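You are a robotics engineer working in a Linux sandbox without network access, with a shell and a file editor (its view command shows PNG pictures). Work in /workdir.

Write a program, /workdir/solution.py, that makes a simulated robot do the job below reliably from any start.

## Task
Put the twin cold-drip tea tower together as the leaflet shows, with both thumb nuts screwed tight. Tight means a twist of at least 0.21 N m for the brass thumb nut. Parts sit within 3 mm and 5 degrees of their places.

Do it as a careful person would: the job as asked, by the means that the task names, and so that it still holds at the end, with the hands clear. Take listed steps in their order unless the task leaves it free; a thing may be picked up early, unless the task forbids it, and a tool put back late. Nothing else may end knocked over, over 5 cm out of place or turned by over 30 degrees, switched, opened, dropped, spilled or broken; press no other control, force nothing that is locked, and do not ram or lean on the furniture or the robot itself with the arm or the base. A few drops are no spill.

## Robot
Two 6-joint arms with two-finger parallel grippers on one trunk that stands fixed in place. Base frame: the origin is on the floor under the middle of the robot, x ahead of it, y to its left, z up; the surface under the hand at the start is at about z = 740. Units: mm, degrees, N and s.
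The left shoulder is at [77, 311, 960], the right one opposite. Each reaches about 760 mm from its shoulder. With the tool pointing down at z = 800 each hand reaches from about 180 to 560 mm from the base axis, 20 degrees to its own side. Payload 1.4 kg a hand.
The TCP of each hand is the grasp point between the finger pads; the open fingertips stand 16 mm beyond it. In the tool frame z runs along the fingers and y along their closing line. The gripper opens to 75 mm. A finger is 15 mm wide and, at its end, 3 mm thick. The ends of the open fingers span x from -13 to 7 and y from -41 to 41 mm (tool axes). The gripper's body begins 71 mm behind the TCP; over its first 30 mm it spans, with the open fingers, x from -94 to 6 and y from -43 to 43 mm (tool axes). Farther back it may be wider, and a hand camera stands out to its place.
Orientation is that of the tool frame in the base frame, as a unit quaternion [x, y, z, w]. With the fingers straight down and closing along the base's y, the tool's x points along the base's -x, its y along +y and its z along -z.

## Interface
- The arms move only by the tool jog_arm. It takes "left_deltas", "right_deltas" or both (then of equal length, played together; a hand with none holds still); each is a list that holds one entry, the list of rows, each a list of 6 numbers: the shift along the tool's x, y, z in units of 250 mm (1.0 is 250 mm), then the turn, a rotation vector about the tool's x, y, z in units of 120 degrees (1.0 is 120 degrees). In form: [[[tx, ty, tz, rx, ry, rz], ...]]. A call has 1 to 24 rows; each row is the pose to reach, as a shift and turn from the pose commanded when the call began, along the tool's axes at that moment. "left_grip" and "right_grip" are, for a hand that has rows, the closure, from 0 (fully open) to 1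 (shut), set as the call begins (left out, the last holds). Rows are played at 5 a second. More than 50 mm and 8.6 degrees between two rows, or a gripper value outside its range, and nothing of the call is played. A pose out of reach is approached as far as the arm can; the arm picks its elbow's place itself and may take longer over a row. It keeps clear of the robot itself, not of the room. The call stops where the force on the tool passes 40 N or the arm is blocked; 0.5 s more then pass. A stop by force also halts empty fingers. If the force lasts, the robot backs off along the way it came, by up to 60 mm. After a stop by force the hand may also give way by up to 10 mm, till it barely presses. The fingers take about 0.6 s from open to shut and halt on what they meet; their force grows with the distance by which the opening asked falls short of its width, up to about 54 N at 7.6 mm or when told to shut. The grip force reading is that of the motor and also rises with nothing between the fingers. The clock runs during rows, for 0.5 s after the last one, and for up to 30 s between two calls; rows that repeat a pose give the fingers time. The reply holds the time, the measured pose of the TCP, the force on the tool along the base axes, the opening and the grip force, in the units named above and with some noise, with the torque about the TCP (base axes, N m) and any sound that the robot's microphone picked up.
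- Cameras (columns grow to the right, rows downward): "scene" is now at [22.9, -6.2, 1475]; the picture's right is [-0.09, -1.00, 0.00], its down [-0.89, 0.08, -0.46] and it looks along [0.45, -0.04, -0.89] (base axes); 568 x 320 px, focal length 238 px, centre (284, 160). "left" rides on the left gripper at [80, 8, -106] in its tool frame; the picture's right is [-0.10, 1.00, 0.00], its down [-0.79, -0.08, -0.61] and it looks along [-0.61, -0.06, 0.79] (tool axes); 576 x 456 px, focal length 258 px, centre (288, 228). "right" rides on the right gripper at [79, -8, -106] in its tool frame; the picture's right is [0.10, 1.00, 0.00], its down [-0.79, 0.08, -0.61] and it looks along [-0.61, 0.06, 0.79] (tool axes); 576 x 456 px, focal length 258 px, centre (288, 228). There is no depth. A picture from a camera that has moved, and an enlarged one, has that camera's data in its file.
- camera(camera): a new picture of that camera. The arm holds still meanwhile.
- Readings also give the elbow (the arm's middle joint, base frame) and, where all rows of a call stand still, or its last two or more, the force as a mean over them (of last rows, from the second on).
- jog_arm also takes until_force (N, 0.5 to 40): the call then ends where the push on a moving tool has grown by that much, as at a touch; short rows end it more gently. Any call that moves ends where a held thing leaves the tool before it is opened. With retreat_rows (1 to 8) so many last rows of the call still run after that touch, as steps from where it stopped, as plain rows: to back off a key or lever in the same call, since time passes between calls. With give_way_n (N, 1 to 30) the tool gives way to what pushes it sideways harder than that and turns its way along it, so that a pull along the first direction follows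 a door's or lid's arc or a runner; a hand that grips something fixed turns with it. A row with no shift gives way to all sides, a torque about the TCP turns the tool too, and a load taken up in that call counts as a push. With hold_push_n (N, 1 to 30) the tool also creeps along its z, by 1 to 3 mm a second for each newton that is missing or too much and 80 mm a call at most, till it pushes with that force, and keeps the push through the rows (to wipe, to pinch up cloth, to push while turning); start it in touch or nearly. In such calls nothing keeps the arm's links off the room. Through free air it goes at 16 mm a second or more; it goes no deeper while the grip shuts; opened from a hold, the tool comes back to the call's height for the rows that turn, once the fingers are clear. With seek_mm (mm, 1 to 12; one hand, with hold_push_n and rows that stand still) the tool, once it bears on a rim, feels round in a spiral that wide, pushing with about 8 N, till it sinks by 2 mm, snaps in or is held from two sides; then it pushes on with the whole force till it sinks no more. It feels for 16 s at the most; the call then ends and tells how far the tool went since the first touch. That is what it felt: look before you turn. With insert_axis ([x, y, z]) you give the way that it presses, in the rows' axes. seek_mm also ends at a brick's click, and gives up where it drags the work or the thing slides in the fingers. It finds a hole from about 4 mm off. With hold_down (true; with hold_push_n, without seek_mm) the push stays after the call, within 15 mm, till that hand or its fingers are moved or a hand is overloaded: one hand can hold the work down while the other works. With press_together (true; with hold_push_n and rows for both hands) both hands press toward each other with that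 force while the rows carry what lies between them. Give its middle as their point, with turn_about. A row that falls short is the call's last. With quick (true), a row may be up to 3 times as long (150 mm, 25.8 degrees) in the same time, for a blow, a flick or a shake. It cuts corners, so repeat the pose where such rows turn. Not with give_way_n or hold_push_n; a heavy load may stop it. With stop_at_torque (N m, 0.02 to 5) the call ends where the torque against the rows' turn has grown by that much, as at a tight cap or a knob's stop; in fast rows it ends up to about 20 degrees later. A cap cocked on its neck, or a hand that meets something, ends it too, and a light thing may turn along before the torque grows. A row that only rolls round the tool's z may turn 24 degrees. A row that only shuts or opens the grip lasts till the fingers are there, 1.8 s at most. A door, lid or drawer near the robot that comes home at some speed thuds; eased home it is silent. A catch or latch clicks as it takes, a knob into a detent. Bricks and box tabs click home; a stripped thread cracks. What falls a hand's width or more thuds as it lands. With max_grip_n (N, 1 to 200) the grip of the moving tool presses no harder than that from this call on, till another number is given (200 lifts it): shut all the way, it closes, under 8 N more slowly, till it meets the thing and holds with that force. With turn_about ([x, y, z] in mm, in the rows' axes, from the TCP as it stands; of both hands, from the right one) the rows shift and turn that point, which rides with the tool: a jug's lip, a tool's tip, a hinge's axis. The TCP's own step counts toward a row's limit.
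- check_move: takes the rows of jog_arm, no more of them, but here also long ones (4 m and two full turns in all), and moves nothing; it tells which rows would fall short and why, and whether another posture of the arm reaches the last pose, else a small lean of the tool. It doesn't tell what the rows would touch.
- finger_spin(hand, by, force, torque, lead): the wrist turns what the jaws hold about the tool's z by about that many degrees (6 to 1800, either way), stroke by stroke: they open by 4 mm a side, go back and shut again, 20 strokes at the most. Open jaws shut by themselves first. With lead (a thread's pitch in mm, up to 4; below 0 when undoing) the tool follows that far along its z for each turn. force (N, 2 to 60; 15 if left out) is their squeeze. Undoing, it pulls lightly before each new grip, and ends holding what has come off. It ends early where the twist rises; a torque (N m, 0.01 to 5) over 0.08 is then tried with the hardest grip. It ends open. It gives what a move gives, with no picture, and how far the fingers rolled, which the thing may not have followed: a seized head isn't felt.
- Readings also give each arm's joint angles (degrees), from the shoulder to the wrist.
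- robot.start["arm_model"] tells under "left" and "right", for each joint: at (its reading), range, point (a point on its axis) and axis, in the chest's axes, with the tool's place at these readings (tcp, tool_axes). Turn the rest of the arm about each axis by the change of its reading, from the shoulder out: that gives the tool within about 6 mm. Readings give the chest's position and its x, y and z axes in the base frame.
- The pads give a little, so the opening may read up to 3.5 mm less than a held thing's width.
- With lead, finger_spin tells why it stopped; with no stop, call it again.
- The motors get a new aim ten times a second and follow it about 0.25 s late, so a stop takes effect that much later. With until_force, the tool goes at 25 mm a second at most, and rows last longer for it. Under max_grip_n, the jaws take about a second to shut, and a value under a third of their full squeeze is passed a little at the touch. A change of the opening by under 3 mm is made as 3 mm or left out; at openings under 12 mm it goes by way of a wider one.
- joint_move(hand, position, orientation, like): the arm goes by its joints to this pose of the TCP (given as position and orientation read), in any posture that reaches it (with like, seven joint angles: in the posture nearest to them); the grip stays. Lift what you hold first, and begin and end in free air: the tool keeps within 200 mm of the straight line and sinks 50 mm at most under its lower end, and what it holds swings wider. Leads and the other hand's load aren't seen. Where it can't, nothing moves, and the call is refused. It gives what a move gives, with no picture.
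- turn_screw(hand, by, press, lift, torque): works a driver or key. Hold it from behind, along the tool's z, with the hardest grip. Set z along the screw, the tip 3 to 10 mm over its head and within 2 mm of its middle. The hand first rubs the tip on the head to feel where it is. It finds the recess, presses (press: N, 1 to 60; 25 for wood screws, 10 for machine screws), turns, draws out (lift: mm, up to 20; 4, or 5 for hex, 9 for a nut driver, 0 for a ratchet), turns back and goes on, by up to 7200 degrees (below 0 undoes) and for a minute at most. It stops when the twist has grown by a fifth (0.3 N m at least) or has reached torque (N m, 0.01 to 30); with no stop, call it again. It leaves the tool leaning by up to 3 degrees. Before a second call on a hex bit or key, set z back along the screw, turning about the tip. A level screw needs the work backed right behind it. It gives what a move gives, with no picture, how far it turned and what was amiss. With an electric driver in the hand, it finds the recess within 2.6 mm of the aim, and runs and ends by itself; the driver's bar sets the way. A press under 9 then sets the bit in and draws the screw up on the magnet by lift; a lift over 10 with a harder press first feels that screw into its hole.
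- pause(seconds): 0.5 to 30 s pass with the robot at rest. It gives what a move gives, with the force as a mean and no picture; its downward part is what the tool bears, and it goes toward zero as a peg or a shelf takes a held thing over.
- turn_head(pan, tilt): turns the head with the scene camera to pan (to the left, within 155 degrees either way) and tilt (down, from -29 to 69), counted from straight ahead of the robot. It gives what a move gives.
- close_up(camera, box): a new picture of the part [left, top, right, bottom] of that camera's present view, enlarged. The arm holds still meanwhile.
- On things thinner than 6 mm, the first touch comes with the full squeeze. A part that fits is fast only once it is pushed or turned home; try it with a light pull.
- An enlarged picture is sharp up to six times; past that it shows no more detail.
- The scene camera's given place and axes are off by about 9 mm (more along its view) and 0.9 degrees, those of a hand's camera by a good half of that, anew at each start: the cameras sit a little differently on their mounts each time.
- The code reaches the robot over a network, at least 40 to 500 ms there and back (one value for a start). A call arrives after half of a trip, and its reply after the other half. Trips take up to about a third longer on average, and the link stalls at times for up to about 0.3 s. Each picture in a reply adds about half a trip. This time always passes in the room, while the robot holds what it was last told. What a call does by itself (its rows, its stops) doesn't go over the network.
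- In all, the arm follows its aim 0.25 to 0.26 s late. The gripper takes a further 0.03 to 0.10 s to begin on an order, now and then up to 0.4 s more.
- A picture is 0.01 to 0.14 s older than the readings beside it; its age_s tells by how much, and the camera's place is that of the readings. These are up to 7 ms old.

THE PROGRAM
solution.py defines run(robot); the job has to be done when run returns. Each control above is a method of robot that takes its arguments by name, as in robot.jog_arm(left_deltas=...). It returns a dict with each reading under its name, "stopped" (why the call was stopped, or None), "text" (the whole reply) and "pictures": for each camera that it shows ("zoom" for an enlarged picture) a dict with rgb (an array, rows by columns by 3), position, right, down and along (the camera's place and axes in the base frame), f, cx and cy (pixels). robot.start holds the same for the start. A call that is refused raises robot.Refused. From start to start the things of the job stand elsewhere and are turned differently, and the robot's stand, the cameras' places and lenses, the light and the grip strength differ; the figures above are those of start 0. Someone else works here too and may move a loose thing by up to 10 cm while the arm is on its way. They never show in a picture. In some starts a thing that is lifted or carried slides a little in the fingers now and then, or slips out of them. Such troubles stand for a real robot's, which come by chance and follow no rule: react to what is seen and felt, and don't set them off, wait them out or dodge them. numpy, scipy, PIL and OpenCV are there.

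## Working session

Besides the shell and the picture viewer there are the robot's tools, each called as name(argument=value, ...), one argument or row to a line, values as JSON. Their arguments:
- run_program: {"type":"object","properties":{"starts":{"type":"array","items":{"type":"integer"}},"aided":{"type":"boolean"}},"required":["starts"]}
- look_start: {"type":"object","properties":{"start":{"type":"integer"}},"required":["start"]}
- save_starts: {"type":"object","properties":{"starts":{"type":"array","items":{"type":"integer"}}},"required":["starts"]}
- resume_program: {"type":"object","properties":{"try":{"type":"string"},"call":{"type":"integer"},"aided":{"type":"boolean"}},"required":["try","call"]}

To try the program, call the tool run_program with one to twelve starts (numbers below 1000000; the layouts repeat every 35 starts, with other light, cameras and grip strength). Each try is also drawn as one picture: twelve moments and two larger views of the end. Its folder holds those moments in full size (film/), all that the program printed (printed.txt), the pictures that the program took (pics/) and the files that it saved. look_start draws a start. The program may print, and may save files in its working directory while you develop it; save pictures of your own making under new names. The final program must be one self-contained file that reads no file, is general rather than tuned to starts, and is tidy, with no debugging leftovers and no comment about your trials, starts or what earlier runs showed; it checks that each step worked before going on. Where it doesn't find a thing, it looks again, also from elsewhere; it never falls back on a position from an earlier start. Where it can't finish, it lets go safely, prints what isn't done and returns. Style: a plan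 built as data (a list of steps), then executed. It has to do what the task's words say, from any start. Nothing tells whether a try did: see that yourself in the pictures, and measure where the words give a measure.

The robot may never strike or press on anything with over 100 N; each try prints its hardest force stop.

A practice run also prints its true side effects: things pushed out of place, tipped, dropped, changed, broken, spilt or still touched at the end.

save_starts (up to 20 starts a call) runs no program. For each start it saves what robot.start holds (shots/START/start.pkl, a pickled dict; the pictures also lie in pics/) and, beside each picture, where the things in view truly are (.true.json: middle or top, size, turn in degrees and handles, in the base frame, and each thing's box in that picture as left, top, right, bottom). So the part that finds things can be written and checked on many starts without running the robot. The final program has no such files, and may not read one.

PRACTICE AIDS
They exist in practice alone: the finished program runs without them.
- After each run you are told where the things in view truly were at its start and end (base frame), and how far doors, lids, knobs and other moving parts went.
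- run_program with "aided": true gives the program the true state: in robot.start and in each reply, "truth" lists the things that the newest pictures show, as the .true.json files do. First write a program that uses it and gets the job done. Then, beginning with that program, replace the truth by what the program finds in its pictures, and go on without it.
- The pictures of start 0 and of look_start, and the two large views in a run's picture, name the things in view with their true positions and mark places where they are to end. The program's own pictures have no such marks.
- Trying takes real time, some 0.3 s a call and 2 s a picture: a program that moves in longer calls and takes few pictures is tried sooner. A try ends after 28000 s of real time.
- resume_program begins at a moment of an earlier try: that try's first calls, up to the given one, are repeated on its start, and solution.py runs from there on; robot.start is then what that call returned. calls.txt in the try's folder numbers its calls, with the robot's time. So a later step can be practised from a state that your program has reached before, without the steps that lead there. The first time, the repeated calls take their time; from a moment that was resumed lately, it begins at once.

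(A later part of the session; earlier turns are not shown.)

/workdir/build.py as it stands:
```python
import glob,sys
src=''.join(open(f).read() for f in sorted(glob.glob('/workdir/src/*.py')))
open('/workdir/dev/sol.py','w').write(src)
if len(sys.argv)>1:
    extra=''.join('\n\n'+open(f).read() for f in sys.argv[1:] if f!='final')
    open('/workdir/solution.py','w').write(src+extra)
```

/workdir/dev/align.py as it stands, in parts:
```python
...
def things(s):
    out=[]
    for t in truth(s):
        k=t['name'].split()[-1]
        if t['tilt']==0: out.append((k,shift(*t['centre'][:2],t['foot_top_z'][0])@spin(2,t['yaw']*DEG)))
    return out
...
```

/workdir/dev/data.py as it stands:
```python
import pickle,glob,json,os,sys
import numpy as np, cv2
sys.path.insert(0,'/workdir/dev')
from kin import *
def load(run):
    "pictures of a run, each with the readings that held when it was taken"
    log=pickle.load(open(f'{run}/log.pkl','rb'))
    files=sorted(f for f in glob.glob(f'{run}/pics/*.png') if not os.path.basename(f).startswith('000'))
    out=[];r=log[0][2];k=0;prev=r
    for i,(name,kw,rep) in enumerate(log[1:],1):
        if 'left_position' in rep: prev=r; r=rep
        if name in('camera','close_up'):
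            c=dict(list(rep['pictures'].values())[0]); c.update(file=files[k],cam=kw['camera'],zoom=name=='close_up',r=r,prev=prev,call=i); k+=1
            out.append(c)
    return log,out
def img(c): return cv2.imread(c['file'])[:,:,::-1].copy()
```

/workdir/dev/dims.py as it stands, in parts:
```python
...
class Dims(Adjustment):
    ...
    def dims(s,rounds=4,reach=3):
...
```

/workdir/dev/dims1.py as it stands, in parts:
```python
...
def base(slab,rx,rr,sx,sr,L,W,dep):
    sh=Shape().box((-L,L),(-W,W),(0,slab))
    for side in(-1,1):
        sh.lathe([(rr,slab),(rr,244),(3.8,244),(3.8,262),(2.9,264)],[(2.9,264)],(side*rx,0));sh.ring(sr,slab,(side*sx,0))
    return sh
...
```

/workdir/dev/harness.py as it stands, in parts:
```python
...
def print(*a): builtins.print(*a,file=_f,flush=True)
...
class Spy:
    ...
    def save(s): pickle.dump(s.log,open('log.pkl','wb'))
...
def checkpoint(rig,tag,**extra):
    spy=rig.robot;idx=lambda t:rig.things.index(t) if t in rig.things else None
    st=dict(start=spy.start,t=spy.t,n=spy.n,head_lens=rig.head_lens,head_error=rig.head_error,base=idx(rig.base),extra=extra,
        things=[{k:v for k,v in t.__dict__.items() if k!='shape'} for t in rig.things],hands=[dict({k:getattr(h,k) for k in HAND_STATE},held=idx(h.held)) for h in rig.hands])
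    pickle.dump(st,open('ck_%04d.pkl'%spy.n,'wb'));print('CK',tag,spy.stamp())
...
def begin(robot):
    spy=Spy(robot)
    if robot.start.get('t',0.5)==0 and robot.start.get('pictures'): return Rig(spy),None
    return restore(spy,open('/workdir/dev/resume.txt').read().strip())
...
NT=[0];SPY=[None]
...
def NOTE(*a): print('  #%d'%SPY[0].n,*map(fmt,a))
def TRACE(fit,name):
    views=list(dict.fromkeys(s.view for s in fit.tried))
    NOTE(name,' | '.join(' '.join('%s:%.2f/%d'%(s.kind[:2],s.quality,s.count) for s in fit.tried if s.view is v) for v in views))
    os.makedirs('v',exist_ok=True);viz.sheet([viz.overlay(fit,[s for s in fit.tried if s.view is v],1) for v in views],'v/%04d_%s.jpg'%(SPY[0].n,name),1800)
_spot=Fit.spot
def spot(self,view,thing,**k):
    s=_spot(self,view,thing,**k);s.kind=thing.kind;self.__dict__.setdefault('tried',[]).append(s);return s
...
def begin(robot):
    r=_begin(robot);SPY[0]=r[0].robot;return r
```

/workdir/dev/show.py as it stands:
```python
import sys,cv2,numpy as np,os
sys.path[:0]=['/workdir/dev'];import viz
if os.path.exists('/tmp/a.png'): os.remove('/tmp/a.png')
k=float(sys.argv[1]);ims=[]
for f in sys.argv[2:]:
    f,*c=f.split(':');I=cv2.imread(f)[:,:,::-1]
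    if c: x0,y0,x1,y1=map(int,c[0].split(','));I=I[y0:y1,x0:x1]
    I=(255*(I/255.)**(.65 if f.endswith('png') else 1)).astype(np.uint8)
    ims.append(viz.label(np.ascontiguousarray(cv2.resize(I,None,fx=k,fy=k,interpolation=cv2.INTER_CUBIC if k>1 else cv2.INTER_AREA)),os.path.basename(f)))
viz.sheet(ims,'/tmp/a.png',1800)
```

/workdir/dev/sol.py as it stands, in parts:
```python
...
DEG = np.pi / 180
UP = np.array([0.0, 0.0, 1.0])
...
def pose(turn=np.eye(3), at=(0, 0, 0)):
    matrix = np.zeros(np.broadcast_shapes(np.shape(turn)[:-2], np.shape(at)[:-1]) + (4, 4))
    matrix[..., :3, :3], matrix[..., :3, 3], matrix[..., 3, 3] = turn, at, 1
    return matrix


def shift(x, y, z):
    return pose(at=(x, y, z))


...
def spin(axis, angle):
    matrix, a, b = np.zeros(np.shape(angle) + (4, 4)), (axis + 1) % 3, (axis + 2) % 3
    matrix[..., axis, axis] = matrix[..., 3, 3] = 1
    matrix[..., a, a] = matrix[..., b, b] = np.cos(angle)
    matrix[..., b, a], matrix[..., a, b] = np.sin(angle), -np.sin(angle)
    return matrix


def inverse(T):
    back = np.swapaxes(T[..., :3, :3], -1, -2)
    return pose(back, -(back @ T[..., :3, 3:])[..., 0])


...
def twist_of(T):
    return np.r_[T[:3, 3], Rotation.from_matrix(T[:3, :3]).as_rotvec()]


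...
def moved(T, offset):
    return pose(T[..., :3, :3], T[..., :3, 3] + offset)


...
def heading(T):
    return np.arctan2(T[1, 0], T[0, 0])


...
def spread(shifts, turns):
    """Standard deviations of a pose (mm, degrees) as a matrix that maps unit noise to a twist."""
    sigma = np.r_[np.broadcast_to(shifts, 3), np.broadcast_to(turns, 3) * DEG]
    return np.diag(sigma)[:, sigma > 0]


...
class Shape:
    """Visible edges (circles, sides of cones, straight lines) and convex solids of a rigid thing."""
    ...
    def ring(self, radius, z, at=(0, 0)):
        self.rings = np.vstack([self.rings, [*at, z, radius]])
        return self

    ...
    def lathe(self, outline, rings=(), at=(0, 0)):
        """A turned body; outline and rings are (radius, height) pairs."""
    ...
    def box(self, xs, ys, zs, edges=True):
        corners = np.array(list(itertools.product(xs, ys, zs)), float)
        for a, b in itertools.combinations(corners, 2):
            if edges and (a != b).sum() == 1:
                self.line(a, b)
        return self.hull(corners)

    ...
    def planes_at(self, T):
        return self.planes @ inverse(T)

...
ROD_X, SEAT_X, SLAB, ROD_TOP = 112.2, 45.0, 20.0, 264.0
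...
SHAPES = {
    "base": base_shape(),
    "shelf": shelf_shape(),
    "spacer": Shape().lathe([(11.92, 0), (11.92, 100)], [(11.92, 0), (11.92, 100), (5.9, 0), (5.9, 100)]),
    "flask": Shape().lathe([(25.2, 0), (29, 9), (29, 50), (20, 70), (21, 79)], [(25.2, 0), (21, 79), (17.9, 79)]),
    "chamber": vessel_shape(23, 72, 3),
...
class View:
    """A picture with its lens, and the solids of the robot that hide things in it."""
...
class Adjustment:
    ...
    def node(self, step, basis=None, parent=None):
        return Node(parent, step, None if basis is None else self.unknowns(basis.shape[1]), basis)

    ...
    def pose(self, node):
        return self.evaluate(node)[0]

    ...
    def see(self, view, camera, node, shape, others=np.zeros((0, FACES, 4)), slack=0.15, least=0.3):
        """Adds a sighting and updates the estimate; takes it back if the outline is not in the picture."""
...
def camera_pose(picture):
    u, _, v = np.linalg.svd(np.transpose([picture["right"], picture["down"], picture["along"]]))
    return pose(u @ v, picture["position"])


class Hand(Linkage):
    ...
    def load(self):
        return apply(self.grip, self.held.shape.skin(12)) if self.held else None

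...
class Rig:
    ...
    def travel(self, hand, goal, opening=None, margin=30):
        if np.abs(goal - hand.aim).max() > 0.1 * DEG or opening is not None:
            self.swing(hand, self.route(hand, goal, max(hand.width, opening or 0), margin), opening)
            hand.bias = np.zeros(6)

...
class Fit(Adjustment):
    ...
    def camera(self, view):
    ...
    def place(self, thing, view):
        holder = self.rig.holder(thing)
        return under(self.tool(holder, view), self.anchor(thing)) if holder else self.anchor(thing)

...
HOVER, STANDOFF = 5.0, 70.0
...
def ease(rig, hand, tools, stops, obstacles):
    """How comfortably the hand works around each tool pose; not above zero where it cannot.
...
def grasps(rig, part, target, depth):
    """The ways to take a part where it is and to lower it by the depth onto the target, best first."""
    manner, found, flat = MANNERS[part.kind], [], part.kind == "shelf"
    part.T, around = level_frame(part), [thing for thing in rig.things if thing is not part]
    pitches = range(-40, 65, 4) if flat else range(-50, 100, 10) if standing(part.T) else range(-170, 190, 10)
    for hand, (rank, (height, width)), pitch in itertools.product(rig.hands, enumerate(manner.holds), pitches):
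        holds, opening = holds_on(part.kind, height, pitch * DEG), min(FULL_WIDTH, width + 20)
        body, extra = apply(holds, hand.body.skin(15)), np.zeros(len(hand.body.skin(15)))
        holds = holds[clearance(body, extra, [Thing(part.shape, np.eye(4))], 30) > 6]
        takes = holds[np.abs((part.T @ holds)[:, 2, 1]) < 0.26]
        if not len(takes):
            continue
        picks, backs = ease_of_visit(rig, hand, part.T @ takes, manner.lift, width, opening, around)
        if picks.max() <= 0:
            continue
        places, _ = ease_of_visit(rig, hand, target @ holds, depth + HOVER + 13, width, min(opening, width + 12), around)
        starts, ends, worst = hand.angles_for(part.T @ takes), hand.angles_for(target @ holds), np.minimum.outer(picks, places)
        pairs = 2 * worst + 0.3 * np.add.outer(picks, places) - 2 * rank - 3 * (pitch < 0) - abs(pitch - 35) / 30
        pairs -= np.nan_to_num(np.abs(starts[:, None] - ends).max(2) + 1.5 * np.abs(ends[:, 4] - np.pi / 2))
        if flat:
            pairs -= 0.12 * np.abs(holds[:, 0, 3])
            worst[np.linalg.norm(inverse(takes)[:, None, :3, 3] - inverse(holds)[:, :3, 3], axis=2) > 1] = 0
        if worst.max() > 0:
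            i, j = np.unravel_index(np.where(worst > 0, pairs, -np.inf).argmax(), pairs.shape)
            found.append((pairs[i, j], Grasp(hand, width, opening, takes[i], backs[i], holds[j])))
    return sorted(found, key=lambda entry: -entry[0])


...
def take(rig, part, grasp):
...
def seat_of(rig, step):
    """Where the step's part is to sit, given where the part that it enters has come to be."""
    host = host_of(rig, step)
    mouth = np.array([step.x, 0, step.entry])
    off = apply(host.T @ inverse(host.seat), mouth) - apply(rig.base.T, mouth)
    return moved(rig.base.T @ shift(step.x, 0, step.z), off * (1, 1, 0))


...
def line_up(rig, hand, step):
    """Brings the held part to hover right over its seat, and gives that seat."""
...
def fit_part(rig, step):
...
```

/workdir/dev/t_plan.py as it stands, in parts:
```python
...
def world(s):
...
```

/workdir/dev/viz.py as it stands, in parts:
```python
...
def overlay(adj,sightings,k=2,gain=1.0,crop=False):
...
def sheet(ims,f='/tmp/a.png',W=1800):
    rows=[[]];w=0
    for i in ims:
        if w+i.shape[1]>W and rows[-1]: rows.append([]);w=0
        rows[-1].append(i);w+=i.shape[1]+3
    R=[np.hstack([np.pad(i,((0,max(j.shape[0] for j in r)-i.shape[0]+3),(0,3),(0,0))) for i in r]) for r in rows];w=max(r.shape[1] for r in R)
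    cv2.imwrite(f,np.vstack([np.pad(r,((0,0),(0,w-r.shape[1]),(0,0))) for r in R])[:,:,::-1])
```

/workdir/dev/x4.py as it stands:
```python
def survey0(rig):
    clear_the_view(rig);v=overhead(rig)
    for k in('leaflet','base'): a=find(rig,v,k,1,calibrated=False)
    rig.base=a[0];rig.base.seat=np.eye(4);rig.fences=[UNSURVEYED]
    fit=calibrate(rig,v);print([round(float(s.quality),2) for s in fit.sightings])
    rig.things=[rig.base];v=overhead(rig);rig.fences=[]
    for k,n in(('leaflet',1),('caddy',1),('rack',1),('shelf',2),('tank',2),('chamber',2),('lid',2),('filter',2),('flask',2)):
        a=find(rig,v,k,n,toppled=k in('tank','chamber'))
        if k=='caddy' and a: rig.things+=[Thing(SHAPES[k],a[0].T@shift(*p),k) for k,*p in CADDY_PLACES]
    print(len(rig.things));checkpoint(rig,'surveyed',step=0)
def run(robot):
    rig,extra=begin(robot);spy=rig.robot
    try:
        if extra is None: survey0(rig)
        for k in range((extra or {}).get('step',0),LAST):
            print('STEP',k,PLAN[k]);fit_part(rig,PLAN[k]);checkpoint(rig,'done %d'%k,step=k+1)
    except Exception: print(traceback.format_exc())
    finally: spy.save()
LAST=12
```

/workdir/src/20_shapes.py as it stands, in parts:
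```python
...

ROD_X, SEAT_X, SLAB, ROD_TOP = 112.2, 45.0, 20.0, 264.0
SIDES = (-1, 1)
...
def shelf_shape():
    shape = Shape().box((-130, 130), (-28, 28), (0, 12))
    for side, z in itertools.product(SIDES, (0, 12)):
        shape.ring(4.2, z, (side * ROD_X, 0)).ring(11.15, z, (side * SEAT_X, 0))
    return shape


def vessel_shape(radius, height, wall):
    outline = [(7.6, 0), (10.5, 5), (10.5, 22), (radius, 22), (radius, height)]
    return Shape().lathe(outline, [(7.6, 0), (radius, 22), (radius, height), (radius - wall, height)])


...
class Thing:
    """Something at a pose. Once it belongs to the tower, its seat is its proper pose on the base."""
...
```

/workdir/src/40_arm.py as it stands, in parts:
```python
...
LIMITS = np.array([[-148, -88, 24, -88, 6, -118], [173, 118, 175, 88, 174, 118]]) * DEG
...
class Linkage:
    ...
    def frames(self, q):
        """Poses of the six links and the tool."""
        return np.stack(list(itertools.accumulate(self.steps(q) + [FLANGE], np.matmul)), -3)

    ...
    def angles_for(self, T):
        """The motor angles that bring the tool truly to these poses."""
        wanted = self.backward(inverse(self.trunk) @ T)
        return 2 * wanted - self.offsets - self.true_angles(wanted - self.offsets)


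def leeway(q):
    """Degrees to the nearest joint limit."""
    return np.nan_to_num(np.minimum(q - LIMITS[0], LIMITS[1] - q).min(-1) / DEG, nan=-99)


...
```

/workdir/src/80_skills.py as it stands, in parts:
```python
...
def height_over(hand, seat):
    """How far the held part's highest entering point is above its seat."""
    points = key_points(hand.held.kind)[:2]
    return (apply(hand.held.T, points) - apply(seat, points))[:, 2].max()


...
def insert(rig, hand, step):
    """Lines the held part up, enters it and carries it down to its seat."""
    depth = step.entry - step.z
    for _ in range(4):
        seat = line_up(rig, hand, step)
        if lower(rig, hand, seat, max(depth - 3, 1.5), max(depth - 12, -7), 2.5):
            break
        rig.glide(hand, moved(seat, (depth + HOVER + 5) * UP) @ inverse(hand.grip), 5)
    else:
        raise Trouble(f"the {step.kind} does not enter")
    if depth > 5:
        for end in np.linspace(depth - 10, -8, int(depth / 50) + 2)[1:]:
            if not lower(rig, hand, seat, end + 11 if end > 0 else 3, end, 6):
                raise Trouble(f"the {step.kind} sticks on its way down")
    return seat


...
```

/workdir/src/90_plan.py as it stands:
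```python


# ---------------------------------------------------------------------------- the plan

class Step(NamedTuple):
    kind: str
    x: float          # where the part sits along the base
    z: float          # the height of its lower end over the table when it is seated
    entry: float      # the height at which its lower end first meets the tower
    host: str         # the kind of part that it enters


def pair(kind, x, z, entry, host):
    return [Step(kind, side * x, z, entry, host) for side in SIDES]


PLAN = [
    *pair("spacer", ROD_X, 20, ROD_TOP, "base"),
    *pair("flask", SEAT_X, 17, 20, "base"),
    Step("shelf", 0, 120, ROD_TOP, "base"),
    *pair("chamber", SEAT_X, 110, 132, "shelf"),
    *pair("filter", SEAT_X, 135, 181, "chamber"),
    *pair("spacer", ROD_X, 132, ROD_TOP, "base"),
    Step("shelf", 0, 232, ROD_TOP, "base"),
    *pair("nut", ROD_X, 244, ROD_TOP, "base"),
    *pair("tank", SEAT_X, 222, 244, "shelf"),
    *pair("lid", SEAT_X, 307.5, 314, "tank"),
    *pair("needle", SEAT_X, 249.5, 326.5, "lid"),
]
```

View /tmp/a.png

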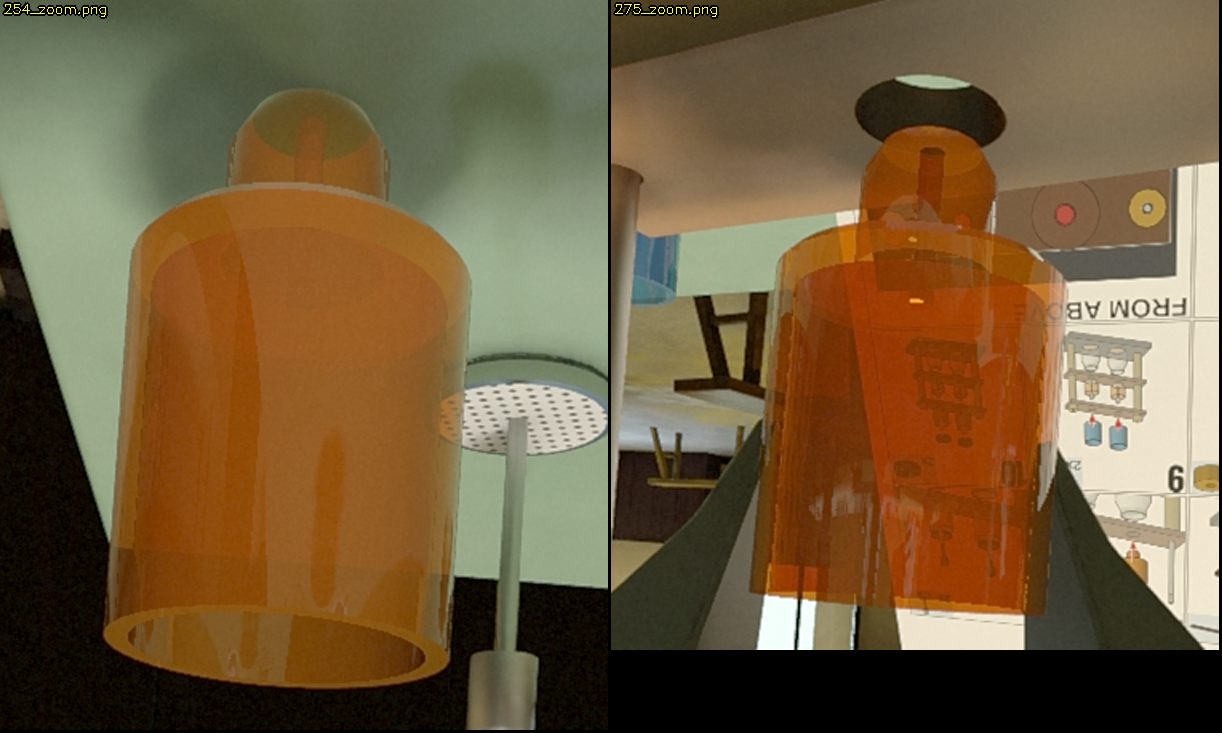

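```bash
cd /workdir && python3 - <<'E'
import re
p='src/90_plan.py';s=open(p).read()
s=s.replace('"chamber", SEAT_X, 110, 132','"chamber", SEAT_X, 113, 132').replace('"filter", SEAT_X, 135, 181','"filter", SEAT_X, 139, 185')
s=s.replace('"tank", SEAT_X, 222, 244','"tank", SEAT_X, 225, 244').replace('307.5, 314','310.5, 317').replace('249.5, 326.5','252.5, 329.5')
open(p,'w').write(s)
p='src/80_skills.py';s=open(p).read()
s=s.replace("end + 11 if end > 0 else 3, end, 6):","end + 11 if end > 0 else 3, end, 6) and height_over(hand, seat) > 7:")
open(p,'w').write(s)
p='dev/harness.py';s=open(p).read()
s=s.replace("    os.makedirs('v',exist_ok=True);","""    os.makedirs('v',exist_ok=True)
    if KEEP: pickle.dump([dict(rgb=v.rgb,f=v.f,centre=v.centre,blockers=v.blockers,hand=v.hand and v.hand.name,eye=fit.pose(fit.camera(v)),things=[(t.kind,fit.pose(fit.place(t,v)) if t in fit.anchors else t.T,t in fit.anchors) for t in fit.rig.things]) for v in views],open('v/%04d_%s.pkl'%(SPY[0].n,name),'wb'))
    """).replace("NT=[0];","KEEP=True;NT=[0];")
open(p,'w').write(s)
E
python3 build.py dev/harness.py dev/x4.py; df -h /workdir | tail -1; du -sh runs
```

```text
/dev/vda        252G  1.9G   80G   3% /
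384M	runs
```

resume_program(
  try="015_start17",
  call=212,
)

```text
start 17: the program ran to its end; ended at 780 s after 195 calls; force stops 0; side effects: none; picture: runs/017_start17/film.png
truly, at the start (base frame, mm): slate tower base middle [458.0, 9.0, 872.0], turned -87.0 degrees; walnut shelf middle [279.0, 335.0, 758.0], turned -81.0 degrees; walnut shelf middle [368.0, 349.0, 758.0], turned -81.0 degrees; bamboo spacer middle [462.0, 391.0, 798.0], turned -89.0 degrees; bamboo spacer middle [464.0, 271.0, 798.0], turned -89.0 degrees; glass flask middle [311.0, -123.0, 779.0], turned -149.0 degrees; amber leaf chamber middle [684.0, -355.0, 776.0], turned 83.0 degrees; steel filter middle [435.0, -189.0, 774.0], turned -118.0 degrees; blue water tank middle [284.0, -16.0, 786.0], turned 26.0 degrees; walnut lid middle [337.0, -256.0, 749.0], turned -81.0 degrees; bamboo spacer middle [463.0, 331.0, 798.0], turned -89.0 degrees; bamboo spacer middle [465.0, 211.0, 798.0], turned -89.0 degrees; glass flask middle [594.0, -12.0, 779.0], turned -35.0 degrees; amber leaf chamber middle [257.0, -434.0, 776.0], turned -13.0 degrees; steel filter middle [302.0, -513.0, 774.0], turned 22.0 degrees; blue water tank middle [634.0, -264.0, 786.0], turned 72.0 degrees
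truly, at the end (base frame, mm): slate tower base middle [458.0, 9.0, 872.0], turned -87.0 degrees; walnut shelf middle [279.0, 335.0, 758.0], turned -81.0 degrees; walnut shelf middle [459.0, 9.0, 868.0], turned -87.0 degrees; bamboo spacer middle [453.0, 121.0, 924.0], turned -131.0 degrees; bamboo spacer middle [452.0, 121.0, 812.0], turned -116.0 degrees; glass flask middle [462.0, -36.0, 796.0], turned -146.0 degrees; amber leaf chamber middle [457.0, 55.0, 890.0], turned 102.0 degrees; steel filter middle [464.0, -35.0, 913.0], turned -145.0 degrees; blue water tank middle [284.0, -16.0, 786.0], turned 26.0 degrees; walnut lid middle [337.0, -256.0, 749.0], turned -81.0 degrees; drip needle middle [524.0, 272.0, 790.0], turned -89.0 degrees; bamboo spacer middle [465.0, -103.0, 924.0], turned -161.0 degrees; bamboo spacer middle [464.0, -102.0, 812.0], turned -147.0 degrees; glass flask middle [455.0, 53.0, 796.0], turned -22.0 degrees; amber leaf chamber middle [462.0, -36.0, 890.0], turned 50.0 degrees; steel filter middle [458.0, 56.0, 913.0], turned 67.0 degrees
```

```bash
cd /workdir && cut -c1-190 runs/017_start17/out.txt | grep -v "doubt\|at grasp"
```

```text
STEP 5 Step(kind='chamber', x=-45.0, z=113, entry=132, host='shelf')
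  #212 grasp right 28.30 [256.75 -435.41 738.21] [0.0 0.0 60.0 124.95 72.14 -58.27]
  #219 confirm ch:0.90/240 | ch:0.00/4
  #223 shut [0.19 -2.61 2.01 0.44 -0.05 -0.21] 44.10
  #228 sight ba:0.84/30 sh:0.72/131 ch:0.83/146 | ba:0.91/34 sh:0.85/80 ch:0.00/0
  #232 sight ba:0.88/26 sh:0.78/133 ch:0.83/146 | ba:0.90/41 sh:0.85/71 ch:0.00/0
  #232 misses [[0.21 -0.44 -1.37] [0.55 -0.8 -1.37]]
  #233 lower 7 6.42 [-0.76 -0.01 6.42 0.14 0.1 -0.08] [-0.4 -0.6 0.8]
  #234 lower -8.00 0.30 [-0.5 -0.77 0.3 -0.18 0.25 0.27] [0.6 2.5 4.3]
  #239 seated ba:0.94/20 ch:0.90/202 | ba:0.94/24 ch:0.00/0
  #239 seated [-0.61 0.28 0.57 0.27 -0.09 0.0]
CK done 5 [#239 t462 real83]
STEP 6 Step(kind='chamber', x=45.0, z=113, entry=132, host='shelf')
  #239 grasp right 29.67 [683.49 -355.31 738.04] [0.0 0.0 60.0 66.74 115.6 -31.12]
  #243 confirm ch:0.88/239 | ch:0.80/64
  #247 shut [-1.6 0.14 -0.79 -0.1 0.06 0.13] 44.40
  #252 sight ba:0.80/31 sh:0.63/128 ch:0.79/154 | ba:0.89/63 sh:0.78/91 ch:0.83/16
  #257 sight ba:0.77/27 sh:0.76/127 ch:0.79/154 | ba:0.93/66 sh:0.83/80 ch:0.00/3
  #257 misses [[-0.09 -1.78 -1.58] [0.05 -1.25 -1.58]]
  #258 lower 7 5.37 [-1.79 0.34 5.37 0.26 0.3 -0.16] [-0.1 0.6 0.0]
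  #259 lower -8.00 -0.07 [0.83 -2.4 -0.07 -0.61 -0.41 -0.07] [0.2 -0.4 3.9]
  #264 seated ba:0.68/20 ch:0.68/202 | ba:0.74/86 ch:0.00/9
  #264 seated [1.06 -3.17 -1.33 0.28 0.35 0.11]
  #264 NOT SEATED
CK done 6 [#264 t504 real145]
STEP 7 Step(kind='filter', x=-45.0, z=139, entry=185, host='chamber')
  #264 grasp right 24.33 [435.52 -190.47 738.57] [-2.35 4.07 62.71 56.83 98.44 -39.8]
  #268 confirm fi:0.91/238 | fi:0.77/103
  #273 shut [0.37 -2.07 0.61 0.22 -0.09 0.13] 11.50
  #278 sight ba:0.40/29 ch:0.85/110 fi:0.87/158 | ba:0.79/25 ch:0.83/93 fi:0.73/37
  #286 sight ba:0.76/25 ch:0.92/117 fi:0.84/159 | ba:0.89/27 ch:0.83/79 fi:0.84/32
  #286 misses [[3.35 -1.97 -0.7] [2.93 -2.25 -0.7]]
  #291 sight ba:0.70/24 ch:0.88/123 fi:0.83/159 | ba:0.90/29 ch:0.83/74 fi:0.79/32
  #291 misses [[0.25 -0.08 0.59] [0.51 -0.14 0.59]]
  #292 lower 34 33.39 [-0.39 0.23 33.39 0.29 -0.1 -0.29] [0.3 0.0 1.0]
  #293 lower -8.00 0.08 [1.36 -2.05 0.09 -0.54 -0.66 -0.35] [-2.1 -1.7 3.8]
  #298 seated ba:0.00/0 fi:0.90/126 | ba:0.87/60 fi:0.84/12
  #298 seated [-0.14 -1.09 -0.03 0.43 0.47 -0.0]
CK done 7 [#298 t566 real226]
STEP 8 Step(kind='filter', x=45.0, z=139, entry=185, host='chamber')
  #298 grasp right 27.83 [300.73 -515.02 738.58] [-3.32 3.32 62.71 42.88 103.52 -30.02]
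  #302 confirm fi:0.90/235 | fi:0.70/91
  #308 shut [1.39 -1.05 0.57 0.05 -0.13 -0.04] 11.50
  #313 sight ba:0.71/52 ch:0.87/122 fi:0.83/164 | ba:0.89/53 ch:0.84/81 fi:0.71/37
  #321 sight ba:0.79/55 ch:0.85/110 fi:0.77/164 | ba:0.88/53 ch:0.81/76 fi:0.59/39
  #321 misses [[0.21 1.58 -0.7] [-0.25 1.43 -0.7]]
  #327 sight ba:0.84/54 ch:0.83/111 fi:0.81/165 | ba:0.90/53 ch:0.85/82 fi:0.71/37
  #327 misses [[-0.66 -1.77 -0.6] [-0.01 -1.13 -0.61]]
  #334 sight ba:0.85/54 ch:0.82/114 fi:0.82/164 | ba:0.90/52 ch:0.84/81 fi:0.78/37
  #334 misses [[-0.06 -0.51 1.25] [-0.03 -0.53 1.25]]
  #335 lower 34 34.08 [-1.34 0.25 34.08 0.22 0.16 -0.3] [-2.0 -1.4 2.0]
  #336 lower -8.00 0.18 [2.37 0.52 0.18 -0.47 -0.35 0.05] [-2.6 -1.4 4.4]
  #341 seated ba:0.94/13 fi:0.93/126 | ba:0.90/67 fi:0.94/14
  #341 seated [1.48 -1.71 -0.08 -0.02 0.18 -0.0]
CK done 8 [#341 t642 real328]
STEP 9 Step(kind='spacer', x=-112.2, z=132, entry=264.0, host='base')
  #341 grasp left 11.20 [463.54 330.84 748.0] [0.0 0.0 86.0 128.75 53.33 -74.33]
  #347 confirm sp:0.80/169 | sp:0.00/0
  #352 shut [0.1 -1.82 0.36 0.19 -0.11 0.21] 22.80
  #356 sight ba:0.00/5 sp:0.89/103 | ba:0.95/30 sp:0.80/38
  #363 sight ba:0.00/3 sp:0.91/103 | ba:0.94/25 sp:0.88/39
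  #363 misses [[0.42 2.22 -2.29] [0.12 2.6 -2.29]]
  #367 sight ba:0.00/2 sp:0.89/103 | ba:0.95/28 sp:0.84/41
  #367 misses [[-0.17 0.96 -0.42] [0.23 0.5 -0.42]]
  #368 lower 120.00 120.19 [0.4 0.02 120.19 0.21 0.06 0.16] [2.4 -2.4 1.1]
  #369 lower 78.67 78.70 [0.26 -0.08 78.7 0.02 0.25 0.12] [2.5 -2.1 0.7]
  #370 lower 35.33 43.19 [0.41 -1.03 43.19 -0.42 0.9 0.14] [0.1 0.2 0.2]
  #371 lower -8.00 1.12 [-0.06 -1.02 1.12 -0.47 0.81 0.19] [-0.2 1.4 2.1]
  #376 seated ba:0.00/4 sp:0.84/160 | ba:0.95/18 sp:0.92/74
  #376 seated [-0.47 0.18 0.51 0.26 -0.07 -0.0]
CK done 9 [#376 t710 real435]
STEP 10 Step(kind='spacer', x=112.2, z=132, entry=264.0, host='base')
  #376 grasp left 13.11 [462.98 390.84 748.0] [0.0 0.0 86.0 118.88 91.22 -43.27]
  #379 confirm sp:0.88/181 | sp:0.73/56
  #384 shut [-2.23 -2.37 0.63 0.21 -0.39 0.1] 22.80
  #388 sight ba:0.98/14 sp:0.92/141 | ba:0.92/32 sp:0.93/69
  #395 sight ba:0.00/10 sp:0.92/141 | ba:0.97/28 sp:0.90/68
  #395 misses [[-1.05 0.91 0.98] [-0.87 0.77 0.98]]
  #396 lower 120.00 120.80 [0.58 -0.07 120.8 0.08 -0.06 0.01] [4.8 -2.5 2.9]
  #397 lower 78.67 79.39 [0.53 0.35 79.39 -0.01 -0.01 0.12] [2.1 -0.3 0.7]
  #398 lower 35.33 36.04 [0.8 -0.04 36.04 -0.0 -0.02 0.12] [2.4 -0.8 0.5]
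  #399 lower -8.00 1.49 [0.46 -2.33 1.49 -0.59 0.22 0.19] [1.1 -0.9 6.0]
  #404 seated ba:0.00/8 sp:0.89/129 | ba:0.74/44 sp:0.83/116
  #404 seated [0.08 -0.51 0.94 0.53 -0.18 -0.0]
CK done 10 [#404 t761 real516]
STEP 11 Step(kind='shelf', x=0, z=232, entry=264.0, host='base')
  #404 grasp right 19.06 [279.35 335.95 750.44] [-34.97 0.0 12.36 0.0 124.0 0.0]
Traceback (most recent call last):
  File "solution.py", line 1609, in run
    print('STEP',k,PLAN[k]);fit_part(rig,PLAN[k]);checkpoint(rig,'done %d'%k,step=k+1)
                            ~~~~~~~~^^^^^^^^^^^^^
  File "solution.py", line 1492, in fit_part
    take(rig, part, grasp)
    ~~~~^^^^^^^^^^^^^^^^^^
  File "solution.py", line 1343, in take
    rig.travel(hand, hand.angles_for(moved(part.T @ grasp.pick, STANDOFF * grasp.back + 4 * UP)), grasp.opening)
    ~~~~~~~~~~^^^^^^^^^^^^^^^^^^^^^^^^^^^^^^^^^^^^^^^^^^^^^^^^^^^^^^^^^^^^^^^^^^^^^^^^^^^^^^^^^^^^^^^^^^^^^^^^^^
  File "solution.py", line 871, in travel
    self.swing(hand, self.route(hand, goal, max(hand.width, opening or 0), margin), opening)
    ~~~~~~~~~~^^^^^^^^^^^^^^^^^^^^^^^^^^^^^^^^^^^^^^^^^^^^^^^^^^^^^^^^^^^^^^^^^^^^^^^^^^^^^^
  File "solution.py", line 802, in swing
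    return self.play(hand, np.vstack(legs), opening)
           ~~~~~~~~~^^^^^^^^^^^^^^^^^^^^^^^^^^^^^^^^
  File "solution.py", line 775, in play
    raise Blocked(reply["stopped"] or f"the {hand.name} arm fell short")
<run_path>.Blocked: the right arm fell short
```

```bash
cd /workdir && python3 -c "
import pickle,numpy as np
L=pickle.load(open('runs/017_start17/log.pkl','rb'))
for n,k,r in L[-3:]:
    print(n,{a:np.shape(b) for a,b in k.items()},r['right_joint angles'],r['right_position']);
print(L[-1][2]['text'][:900])
"; python3 dev/show.py 0.75 runs/017_start17/v/{0257_sight,0264_seated,0286_sight,0363_sight}.jpg
```

```text
jog_arm {'left_deltas': (1, 24, 6)} [-100.1, -10.4, 0.0, 105.4, 79.7, 89.9, -0.3] [24.8, -497.2, 1015.0]
jog_arm {'left_deltas': (1, 6, 6)} [-100.2, -10.4, 0.0, 105.4, 79.7, 89.9, -0.3] [24.7, -497.2, 1015.0]
jog_arm {'right_deltas': (1, 24, 6), 'right_grip': ()} [-3.1, -21.7, 0.0, 42.0, 20.5, 71.3, -18.8] [199.3, -267.5, 1607.2]
t: 779.7
left_position: [25.0, 499.0, 1016.5]
left_orientation: [0.766, -0.641, -0.038, -0.03]
left_contact_force: [0.8, 0.4, 0.5]
left_moment: [0.06, 0.04, 0.02]
left_width: 36.8
left_finger_force: 0.0
left_joint angles: [-99.8, -10.2, 0.0, 104.8, 79.8, 90.2, 0.3]
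left_elbow: [65.0, 274.0, 1220.0]
right_position: [199.3, -267.5, 1607.2]
right_orientation: [-0.198, 0.32, -0.12, 0.919]
right_contact_force: [-0.2, -0.3, 0.3]
right_moment: [-0.06, -0.08, 0.07]
right_width: 74.9
right_finger_force: 0.1
right_joint angles: [-3.1, -21.7, 0.0, 42.0, 20.5, 71.3, -18.8]
right_elbow: [-17.1, -295.9, 1205.1]
right joints allow a turn about the tool's z of: [0.0, 0.0]
chest position: [0.1, -0.0, 960.0]
chest axes: [[1.0, 0.0, 0.0], [0.0, 1.0, 0.0], [0.0, 0.0, 1.0]]
head pan, tilt: [-5.0, 58.9]
```

View /tmp/a.png

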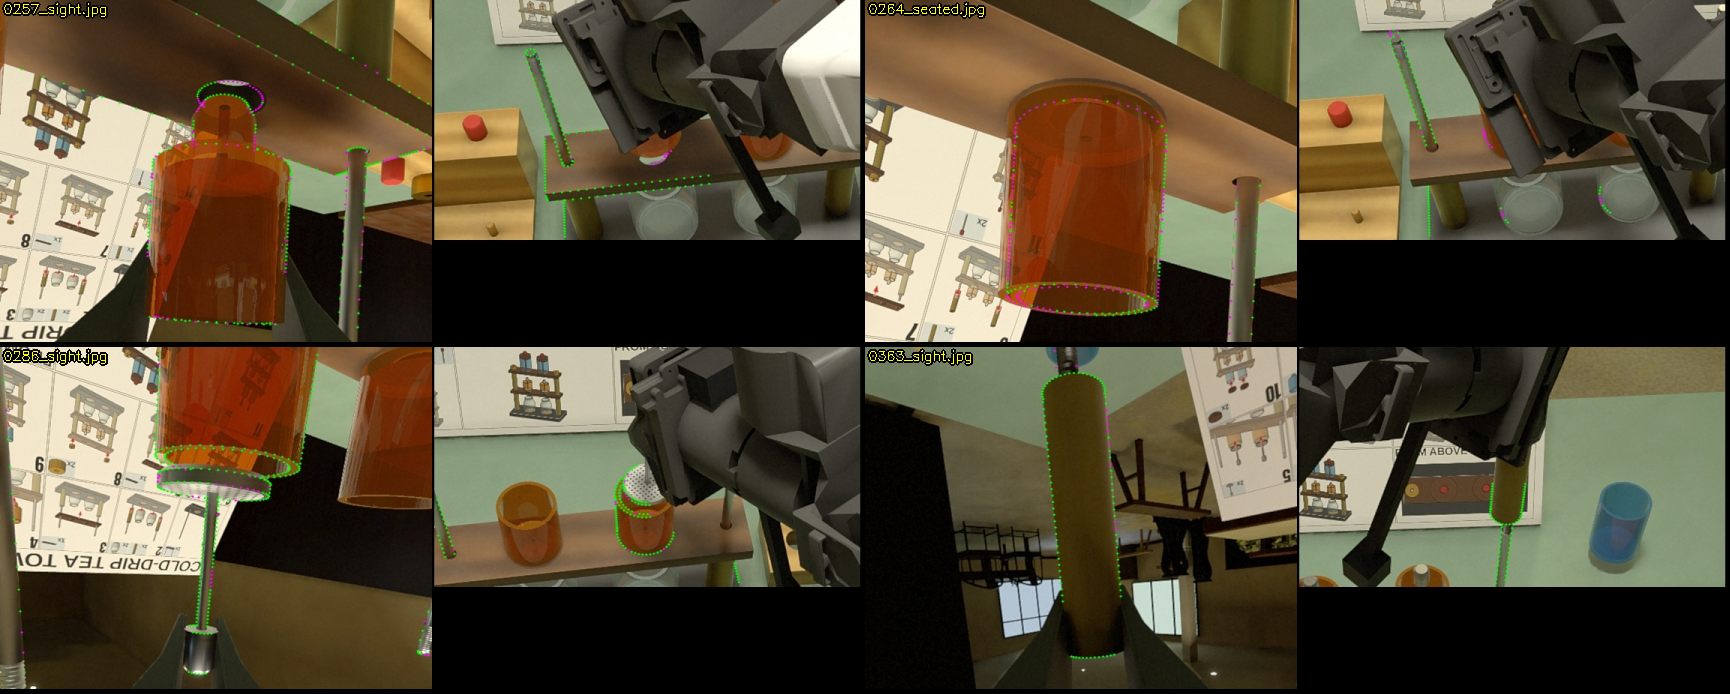

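```bash
cd /workdir && cat > dev/dims3.py <<'E'
from dims import *
import glob
def shelf(rx,rr,sx,sr,L,W):
    sh=Shape().box((-L,L),(-W,W),(0,12))
    for side,z in itertools.product((-1,1),(0,12)): sh.ring(rr,z,(side*rx,0)).ring(sr,z,(side*sx,0))
    return sh
def vessel(H):
    def f(R,r0,z0,rs,zs,wall,rc,zc): return Shape().lathe([(r0,0),(rs,z0),(rs,zc),(rc,zc),(R,zs),(R,H)],[(r0,0),(rc,zc),(R,H),(R-wall,H)])
    return f
def filt(R,z1,rs,zk,rk,rt,z0): return Shape().lathe([(R,z0),(R,z1),(rs,z1),(rs,zk),(rk,zk),(rk,66.5),(rt,68)],[(R,z0),(R,z1),(rk,zk),(rt,68)])
adj=Dims({'shelf':(shelf,dict(rx=(112.2,.5),rr=(4.3,1),sx=(45,.5),sr=(11.7,1),L=(130,.03),W=(28,.1))),
 'chamber':(vessel(72),dict(R=(23,.05),r0=(7.6,1),z0=(5,2),rs=(10.5,1),zs=(22,1),wall=(3,1),rc=(21,1),zc=(20,.5))),
 'filter':(filt,dict(R=(18.5,.05),z1=(5,1),rs=(2,.5),zk=(52,1),rk=(6.5,.5),rt=(5,1),z0=(1,1)))})
ims=[]
for f in sorted(glob.glob('/workdir/runs/017_start17/v/*.pkl')):
    V=pickle.load(open(f,'rb'));nodes={}
    for d in V:
        v=View(d['rgb'],d['f'],d['centre']+.5,d['blockers']);cam=adj.node(d['eye'],spread(.8,.12));G=[]
        for i,(k,T,a) in enumerate(d['things']):
            if a and k in adj.shapes:
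                if i not in nodes: nodes[i]=adj.node(T,spread(1.5,.5))
                G.append(adj.see(v,cam,nodes[i],adj.shapes[k],np.vstack([SHAPES[k2].planes_at(T2) for j,(k2,T2,_) in enumerate(d['things']) if j!=i]),least=.2))
        if G and d['hand'] and f[-14:-10] in('0232','0257') or 'confirm' in f and G and d['hand']: ims.append(G)
adj.dims(3,5);adj.dims(3,3)
sheet([overlay(adj,L,1) for L in ims])
E
export OPENBLAS_NUM_THREADS=1; time python3 dev/dims3.py
```

```text
shelf rx=112.06(0.11) rr=4.81(0.06) sx=44.80(0.13) sr=11.98(0.05) L=130.01(0.03) W=27.84(0.06)
chamber R=22.94(0.02) r0=7.81(0.06) z0=4.70(0.10) rs=10.72(0.03) zs=22.15(0.09) wall=3.05(0.03) rc=21.34(0.07) zc=20.28(0.08)
filter R=18.60(0.02) z1=5.16(0.08) rs=1.98(0.01) zk=51.85(0.04) rk=6.54(0.02) rt=4.92(0.05) z0=1.40(0.09)
shelf rx=112.08(0.11) rr=4.81(0.05) sx=44.81(0.13) sr=11.98(0.05) L=130.01(0.03) W=27.85(0.06)
chamber R=22.96(0.02) r0=7.85(0.07) z0=5.03(0.10) rs=10.88(0.03) zs=22.16(0.10) wall=3.05(0.03) rc=21.30(0.07) zc=20.24(0.08)
filter R=18.65(0.02) z1=5.08(0.08) rs=1.99(0.01) zk=51.86(0.04) rk=6.54(0.02) rt=4.90(0.05) z0=1.47(0.09)
real	0m12.037s
user	0m11.489s
sys	0m0.441s
```

```bash
cd /workdir && python3 - <<'E'
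p='src/20_shapes.py';s=open(p).read()
s=s.replace("112.2, 45.0, 20.0, 264.0","112.0, 45.0, 22.0, 264.0").replace("shape.ring(4.2, z, (side * ROD_X, 0)).ring(11.15, z,","shape.ring(4.8, z, (side * ROD_X, 0)).ring(12, z,")
s=s.replace("""    outline = [(7.6, 0), (10.5, 5), (10.5, 22), (radius, 22), (radius, height)]
    return Shape().lathe(outline, [(7.6, 0), (radius, 22), (radius, height), (radius - wall, height)])""","""    outline = [(7.8, 0), (10.9, 5), (10.9, 20), (radius - 1.8, 20), (radius, 22), (radius, height)]
    return Shape().lathe(outline, [(7.8, 0), (radius - 1.8, 20), (radius, height), (radius - wall, height)])""")
open(p,'w').write(s)
p='src/40_arm.py';s=open(p).read()
s=s.replace('''    """Degrees to the nearest joint limit."""
    return np.nan_to_num(np.minimum(q - LIMITS[0], LIMITS[1] - q).min(-1) / DEG, nan=-99)''','''    """Degrees to the nearest joint limit; less where the wrist comes close to the shoulder's upright axis."""
    upper, fore, last = np.moveaxis(np.cumsum(q[..., 1:4], -1), -1, 0)
    out = 20 + 264 * np.sin(upper) + 245 * np.sin(fore) - 60 * np.cos(fore) + 74 * np.sin(last)
    return np.nan_to_num(np.minimum(np.minimum(q - LIMITS[0], LIMITS[1] - q).min(-1) / DEG, (out - 70) / 3), nan=-99)''')
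open(p,'w').write(s)
p='src/90_plan.py';s=open(p).read()
i=s.index('PLAN = [')
s=s[:i]+'''PLAN = [
    *pair("spacer", ROD_X, SLAB, ROD_TOP, "base"),
    *pair("flask", SEAT_X, 17, SLAB, "base"),
    Step("shelf", 0, 122, ROD_TOP, "base"),
    *pair("chamber", SEAT_X, 114, 134, "shelf"),
    *pair("filter", SEAT_X, 139, 186, "chamber"),
    *pair("spacer", ROD_X, 134, ROD_TOP, "base"),
    Step("shelf", 0, 234, ROD_TOP, "base"),
    *pair("nut", ROD_X, 246, ROD_TOP, "base"),
    *pair("tank", SEAT_X, 226, 246, "shelf"),
    *pair("lid", SEAT_X, 311.5, 318, "tank"),
    *pair("needle", SEAT_X, 253.5, 330.5, "lid"),
]
'''
open(p,'w').write(s)
E
python3 build.py; cat > dev/t_stroke.py <<'E'
from t_plan import *
def runs(ok):
    ok=np.r_[ok,ok];best=(0,0);n=0
    for i,o in enumerate(ok):
        n=n+1 if o else 0
        if n>best[0]: best=(n,i)
    return best
rig=world(0);h=rig.hands[0];q=np.array([10,20,70,30,60,10])*DEG;print(np.hypot(*(h.frames(q)[4,:2,3]-[60,300])),leeway(q))
for s in map(int,sys.argv[1:]):
    rig=world(s);B=rig.base.T
    for st in PLAN[:12]:
        p=Thing(SHAPES[st.kind],B@shift(st.x,0,st.z),st.kind);p.seat=shift(st.x,0,st.z);rig.things.append(p)
    o=''
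    for side in SIDES:
        res=[]
        for h in rig.hands:
            for pitch in range(-30,95,10):
                holds=spin(2,np.arange(0,360,5)*DEG)@shift(0,0,13.5)@spin(1,np.pi-pitch*DEG)@shift(0,0,-6)
                T=B@shift(side*ROD_X,0,246)@holds
                sc=ease(rig,h,T,[(0*UP,44,0),(18*UP,44,2)],rig.things)
                q=h.angles_for(T);jump=np.abs(np.diff(np.r_[q,q[:1]],axis=0)).max(1)>15*DEG
                res.append((runs((sc>1)&~jump)[0]*5-5,h.name[0],pitch))
        res.sort(reverse=True);o+=' | '+' '.join('%s%d:%d'%(b,c,a) for a,b,c in res[:5])
    print(s,B[:2,3],round(heading(B)/DEG),o,flush=True)
E
export OPENBLAS_NUM_THREADS=1; time python3 dev/t_stroke.py $(seq 0 34)
```

```text
419.379197718025 45.99999999999999
0 [440.  -2.] -40  | l60:145 l50:145 l40:145 l30:145 l20:140 | r50:120 r60:105 r90:100 r40:100 r80:95
1 [470.  56.] -106  | l60:140 l50:135 l40:130 l90:115 l70:115 | r60:140 r50:140 r40:130 r30:120 r70:115
2 [368. -29.] 55  | r20:160 r10:160 r30:155 r40:150 r50:145 | l50:145 l60:140 l40:135 l30:125 l70:120
3 [247. -32.] -78  | l10:165 l20:160 l30:155 l40:150 r50:140 | r20:160 r10:160 r40:150 r30:150 r50:140
4 [460.  27.] 75  | r60:140 r50:140 r40:140 r30:130 r70:115 | l60:140 l50:135 l40:130 l90:115 l70:115
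5 [390.  27.] -88  | l40:150 l30:150 l60:145 l50:145 l20:145 | r50:145 r40:145 r60:140 r30:140 r20:130
6 [441. -34.] -132  | l60:120 l50:115 l90:110 l80:110 l70:110 | r40:150 r30:150 r60:145 r50:145 r20:145
7 [409. 149.] -178  | l50:130 l40:120 l30:100 r90:75 l60:70 | l20:160 l10:160 l30:155 l40:150 l50:140
8 [400. -40.] -90  | l50:145 l60:140 l40:140 l30:135 r50:125 | r40:150 r60:145 r50:145 r30:145 r20:140
9 [481.  57.] 73  | r60:140 r50:140 r40:130 r70:115 l50:115 | l60:140 l50:130 l40:125 l90:115 l70:115
10 [351. -92.] -103  | r50:140 l60:140 l50:140 l40:140 r40:135 | r10:165 r20:160 r30:155 r40:150 r50:145
11 [472. -17.] 93  | r60:140 r50:140 r40:130 r30:120 r70:115 | l60:140 l50:140 l40:130 l30:120 l70:115
12 [ 375. -119.] -87  | l60:145 l50:145 r50:140 r40:140 l40:135 | r30:155 r20:155 r40:150 r50:145 r10:145
13 [321. -54.] -39  | r50:150 r40:150 r30:150 l50:150 l40:150 | r50:145 r40:145 r30:140 r20:130 r60:115
14 [ 350. -140.] -90  | r50:145 r40:145 r30:140 l60:140 l50:140 | r20:160 r10:160 r30:155 r40:150 r60:140
15 [450. -90.] -90  | l60:135 l50:130 r50:125 l40:120 l90:115 | r50:145 r40:145 r60:140 r30:140 r20:125
16 [355. -81.] -84  | l50:145 l40:145 r50:140 l60:140 l30:140 | r30:155 r20:155 r40:150 r50:145 r10:145
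17 [458.   9.] -87  | l60:145 l50:145 l40:135 l30:125 l70:120 | r60:140 r50:135 r40:135 r30:120 r90:115
18 [421.   3.] -159  | l50:110 l60:90 l40:90 l90:85 l80:85 | r50:150 r40:150 r30:150 r60:140 r20:140
19 [440. -42.] -25  | r60:145 r50:145 r40:145 l60:145 l50:145 | r50:115 r40:90 r90:85 r60:85 r70:80
20 [490. -31.] -17  | r60:140 r50:140 r40:140 l60:140 l50:140 | r90:75 r80:70 r50:70 r70:65 r60:65
21 [343. -34.] -89  | l50:150 l40:150 l30:150 l20:145 l60:140 | r40:155 r30:155 r20:155 r60:145 r50:145
22 [328.  47.] 91  | r50:150 r40:150 r30:150 r20:150 r60:140 | l20:160 l10:160 l30:155 l40:150 l50:145
23 [445.  65.] -162  | l50:110 l40:90 l60:80 l90:75 l80:75 | r60:145 r50:145 l60:145 l50:145 l40:145
24 [427. -39.] -80  | l60:145 l50:145 l40:140 l30:135 r50:120 | r50:145 r60:140 r40:140 r30:135 r70:115
25 [425. -28.] -162  | l50:95 r50:90 l90:85 l80:85 l70:85 | r50:150 r40:150 r30:150 r20:150 l60:145
26 [462. -19.] -80  | l60:140 l50:140 l40:135 l30:125 l70:115 | r60:140 r50:135 r40:135 r90:115 r70:115
27 [342. 147.] 10  | l20:160 l10:160 l30:150 r60:140 l40:140 | l50:145 l40:140 l30:135 l20:115 l60:80
28 [483.  33.] 71  | r60:140 r50:140 r40:130 r30:120 r70:115 | l60:135 l50:130 l90:120 l40:120 l70:115
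29 [341. -84.] -1  | r10:165 r20:160 r30:155 r40:145 r50:140 | r50:140 r40:130 r30:120 l50:100 r60:80
30 [400. -40.] -90  | l50:145 l60:140 l40:140 l30:135 r50:125 | r40:150 r60:145 r50:145 r30:145 r20:140
31 [491.  78.] -89  | l60:140 l50:140 l40:135 l30:120 l70:115 | r60:125 r50:125 r90:120 r70:115 r80:110
32 [465. -83.] -88  | l60:135 l50:130 l40:120 r50:115 l90:115 | r60:145 r50:145 r40:140 r30:135 r70:120
33 [361. -14.] -173  | r50:125 l50:120 r40:105 l40:105 l60:90 | r30:155 r20:155 r40:150 r50:145 r10:145
34 [346.  34.] 177  | l50:130 r50:125 l40:125 r40:105 l30:100 | l30:155 l20:155 l10:155 r40:150 l40:150
real	0m36.702s
user	0m35.901s
sys	0m0.704s
```

```bash
cd /workdir && cat > /tmp/conv.py <<'E'
import sys,pickle;sys.path[:0]=['/workdir/dev']
from sol import *
st=pickle.load(open('/workdir/runs/017_start17/ck_0404.pkl','rb'));U=shift(0,0,1.7)
C=camera_pose(st['head_lens']);st['head_error']=inverse(C)@U@C@st['head_error']
for h in st['hands']: h['trunk']=U@h['trunk']
B=st['things'][st['base']]['T']
for t in st['things']:
    if t['seat'] is not None and t['kind']!='base':
        s=min((p for p in PLAN if p.kind==t['kind']),key=lambda p:np.hypot(p.x-t['seat'][0,3],p.z-t['seat'][2,3]));t['seat']=shift(s.x,0,s.z);t['T']=B@t['seat']
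    elif t['kind'] in('shelf','tank','lid'): t['T']=U@t['T']
pickle.dump(st,open('/workdir/dev/ck17.pkl','wb'))
E
python3 /tmp/conv.py; echo /workdir/dev/ck17.pkl > dev/resume.txt
python3 - <<'E'
p='/workdir/src/70_grasps.py';s=open(p).read()
s=s.replace("""        starts, ends, worst =""","""        if part.kind == "nut":
            places = np.min([np.interp(np.arange(len(holds)) - k, np.arange(len(holds)), places, period=len(holds)) for k in range(7)], 0)
        starts, ends, worst =""")
open(p,'w').write(s)
E
cat > dev/x5.py <<'E'
def run(robot):
    rig,extra=begin(robot);spy=rig.robot
    try:
        fit_part(rig,PLAN[11]);checkpoint(rig,'done 11',step=12)
        step=PLAN[12];options=[]
        for part in [t for t in rig.things if t.kind == step.kind and t.seat is None]:
            options += [(score, part, grasp) for score, grasp in grasps(rig, part, seat_of(rig, step), step.entry - step.z)[:1]]
        score, part, grasp = max(options, key=lambda option: option[0]);hand=grasp.hand
        NOTE("grasp", hand.name, score, part.T[:3, 3], twist_of(grasp.place),np.degrees(np.arccos(-grasp.place[2,2])))
        take(rig, part, grasp)
        rig.travel(hand, hand.angles_for(moved(seat_of(rig, step), (step.entry - step.z + HOVER + 10) * UP) @ inverse(hand.grip)))
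        seat=line_up(rig,hand,step);checkpoint(rig,'nut hovers',step=12,seat=seat)
    except Exception: print(traceback.format_exc())
    finally: spy.save()
E
python3 build.py dev/harness.py dev/x5.py
```

```text
(no output)
```

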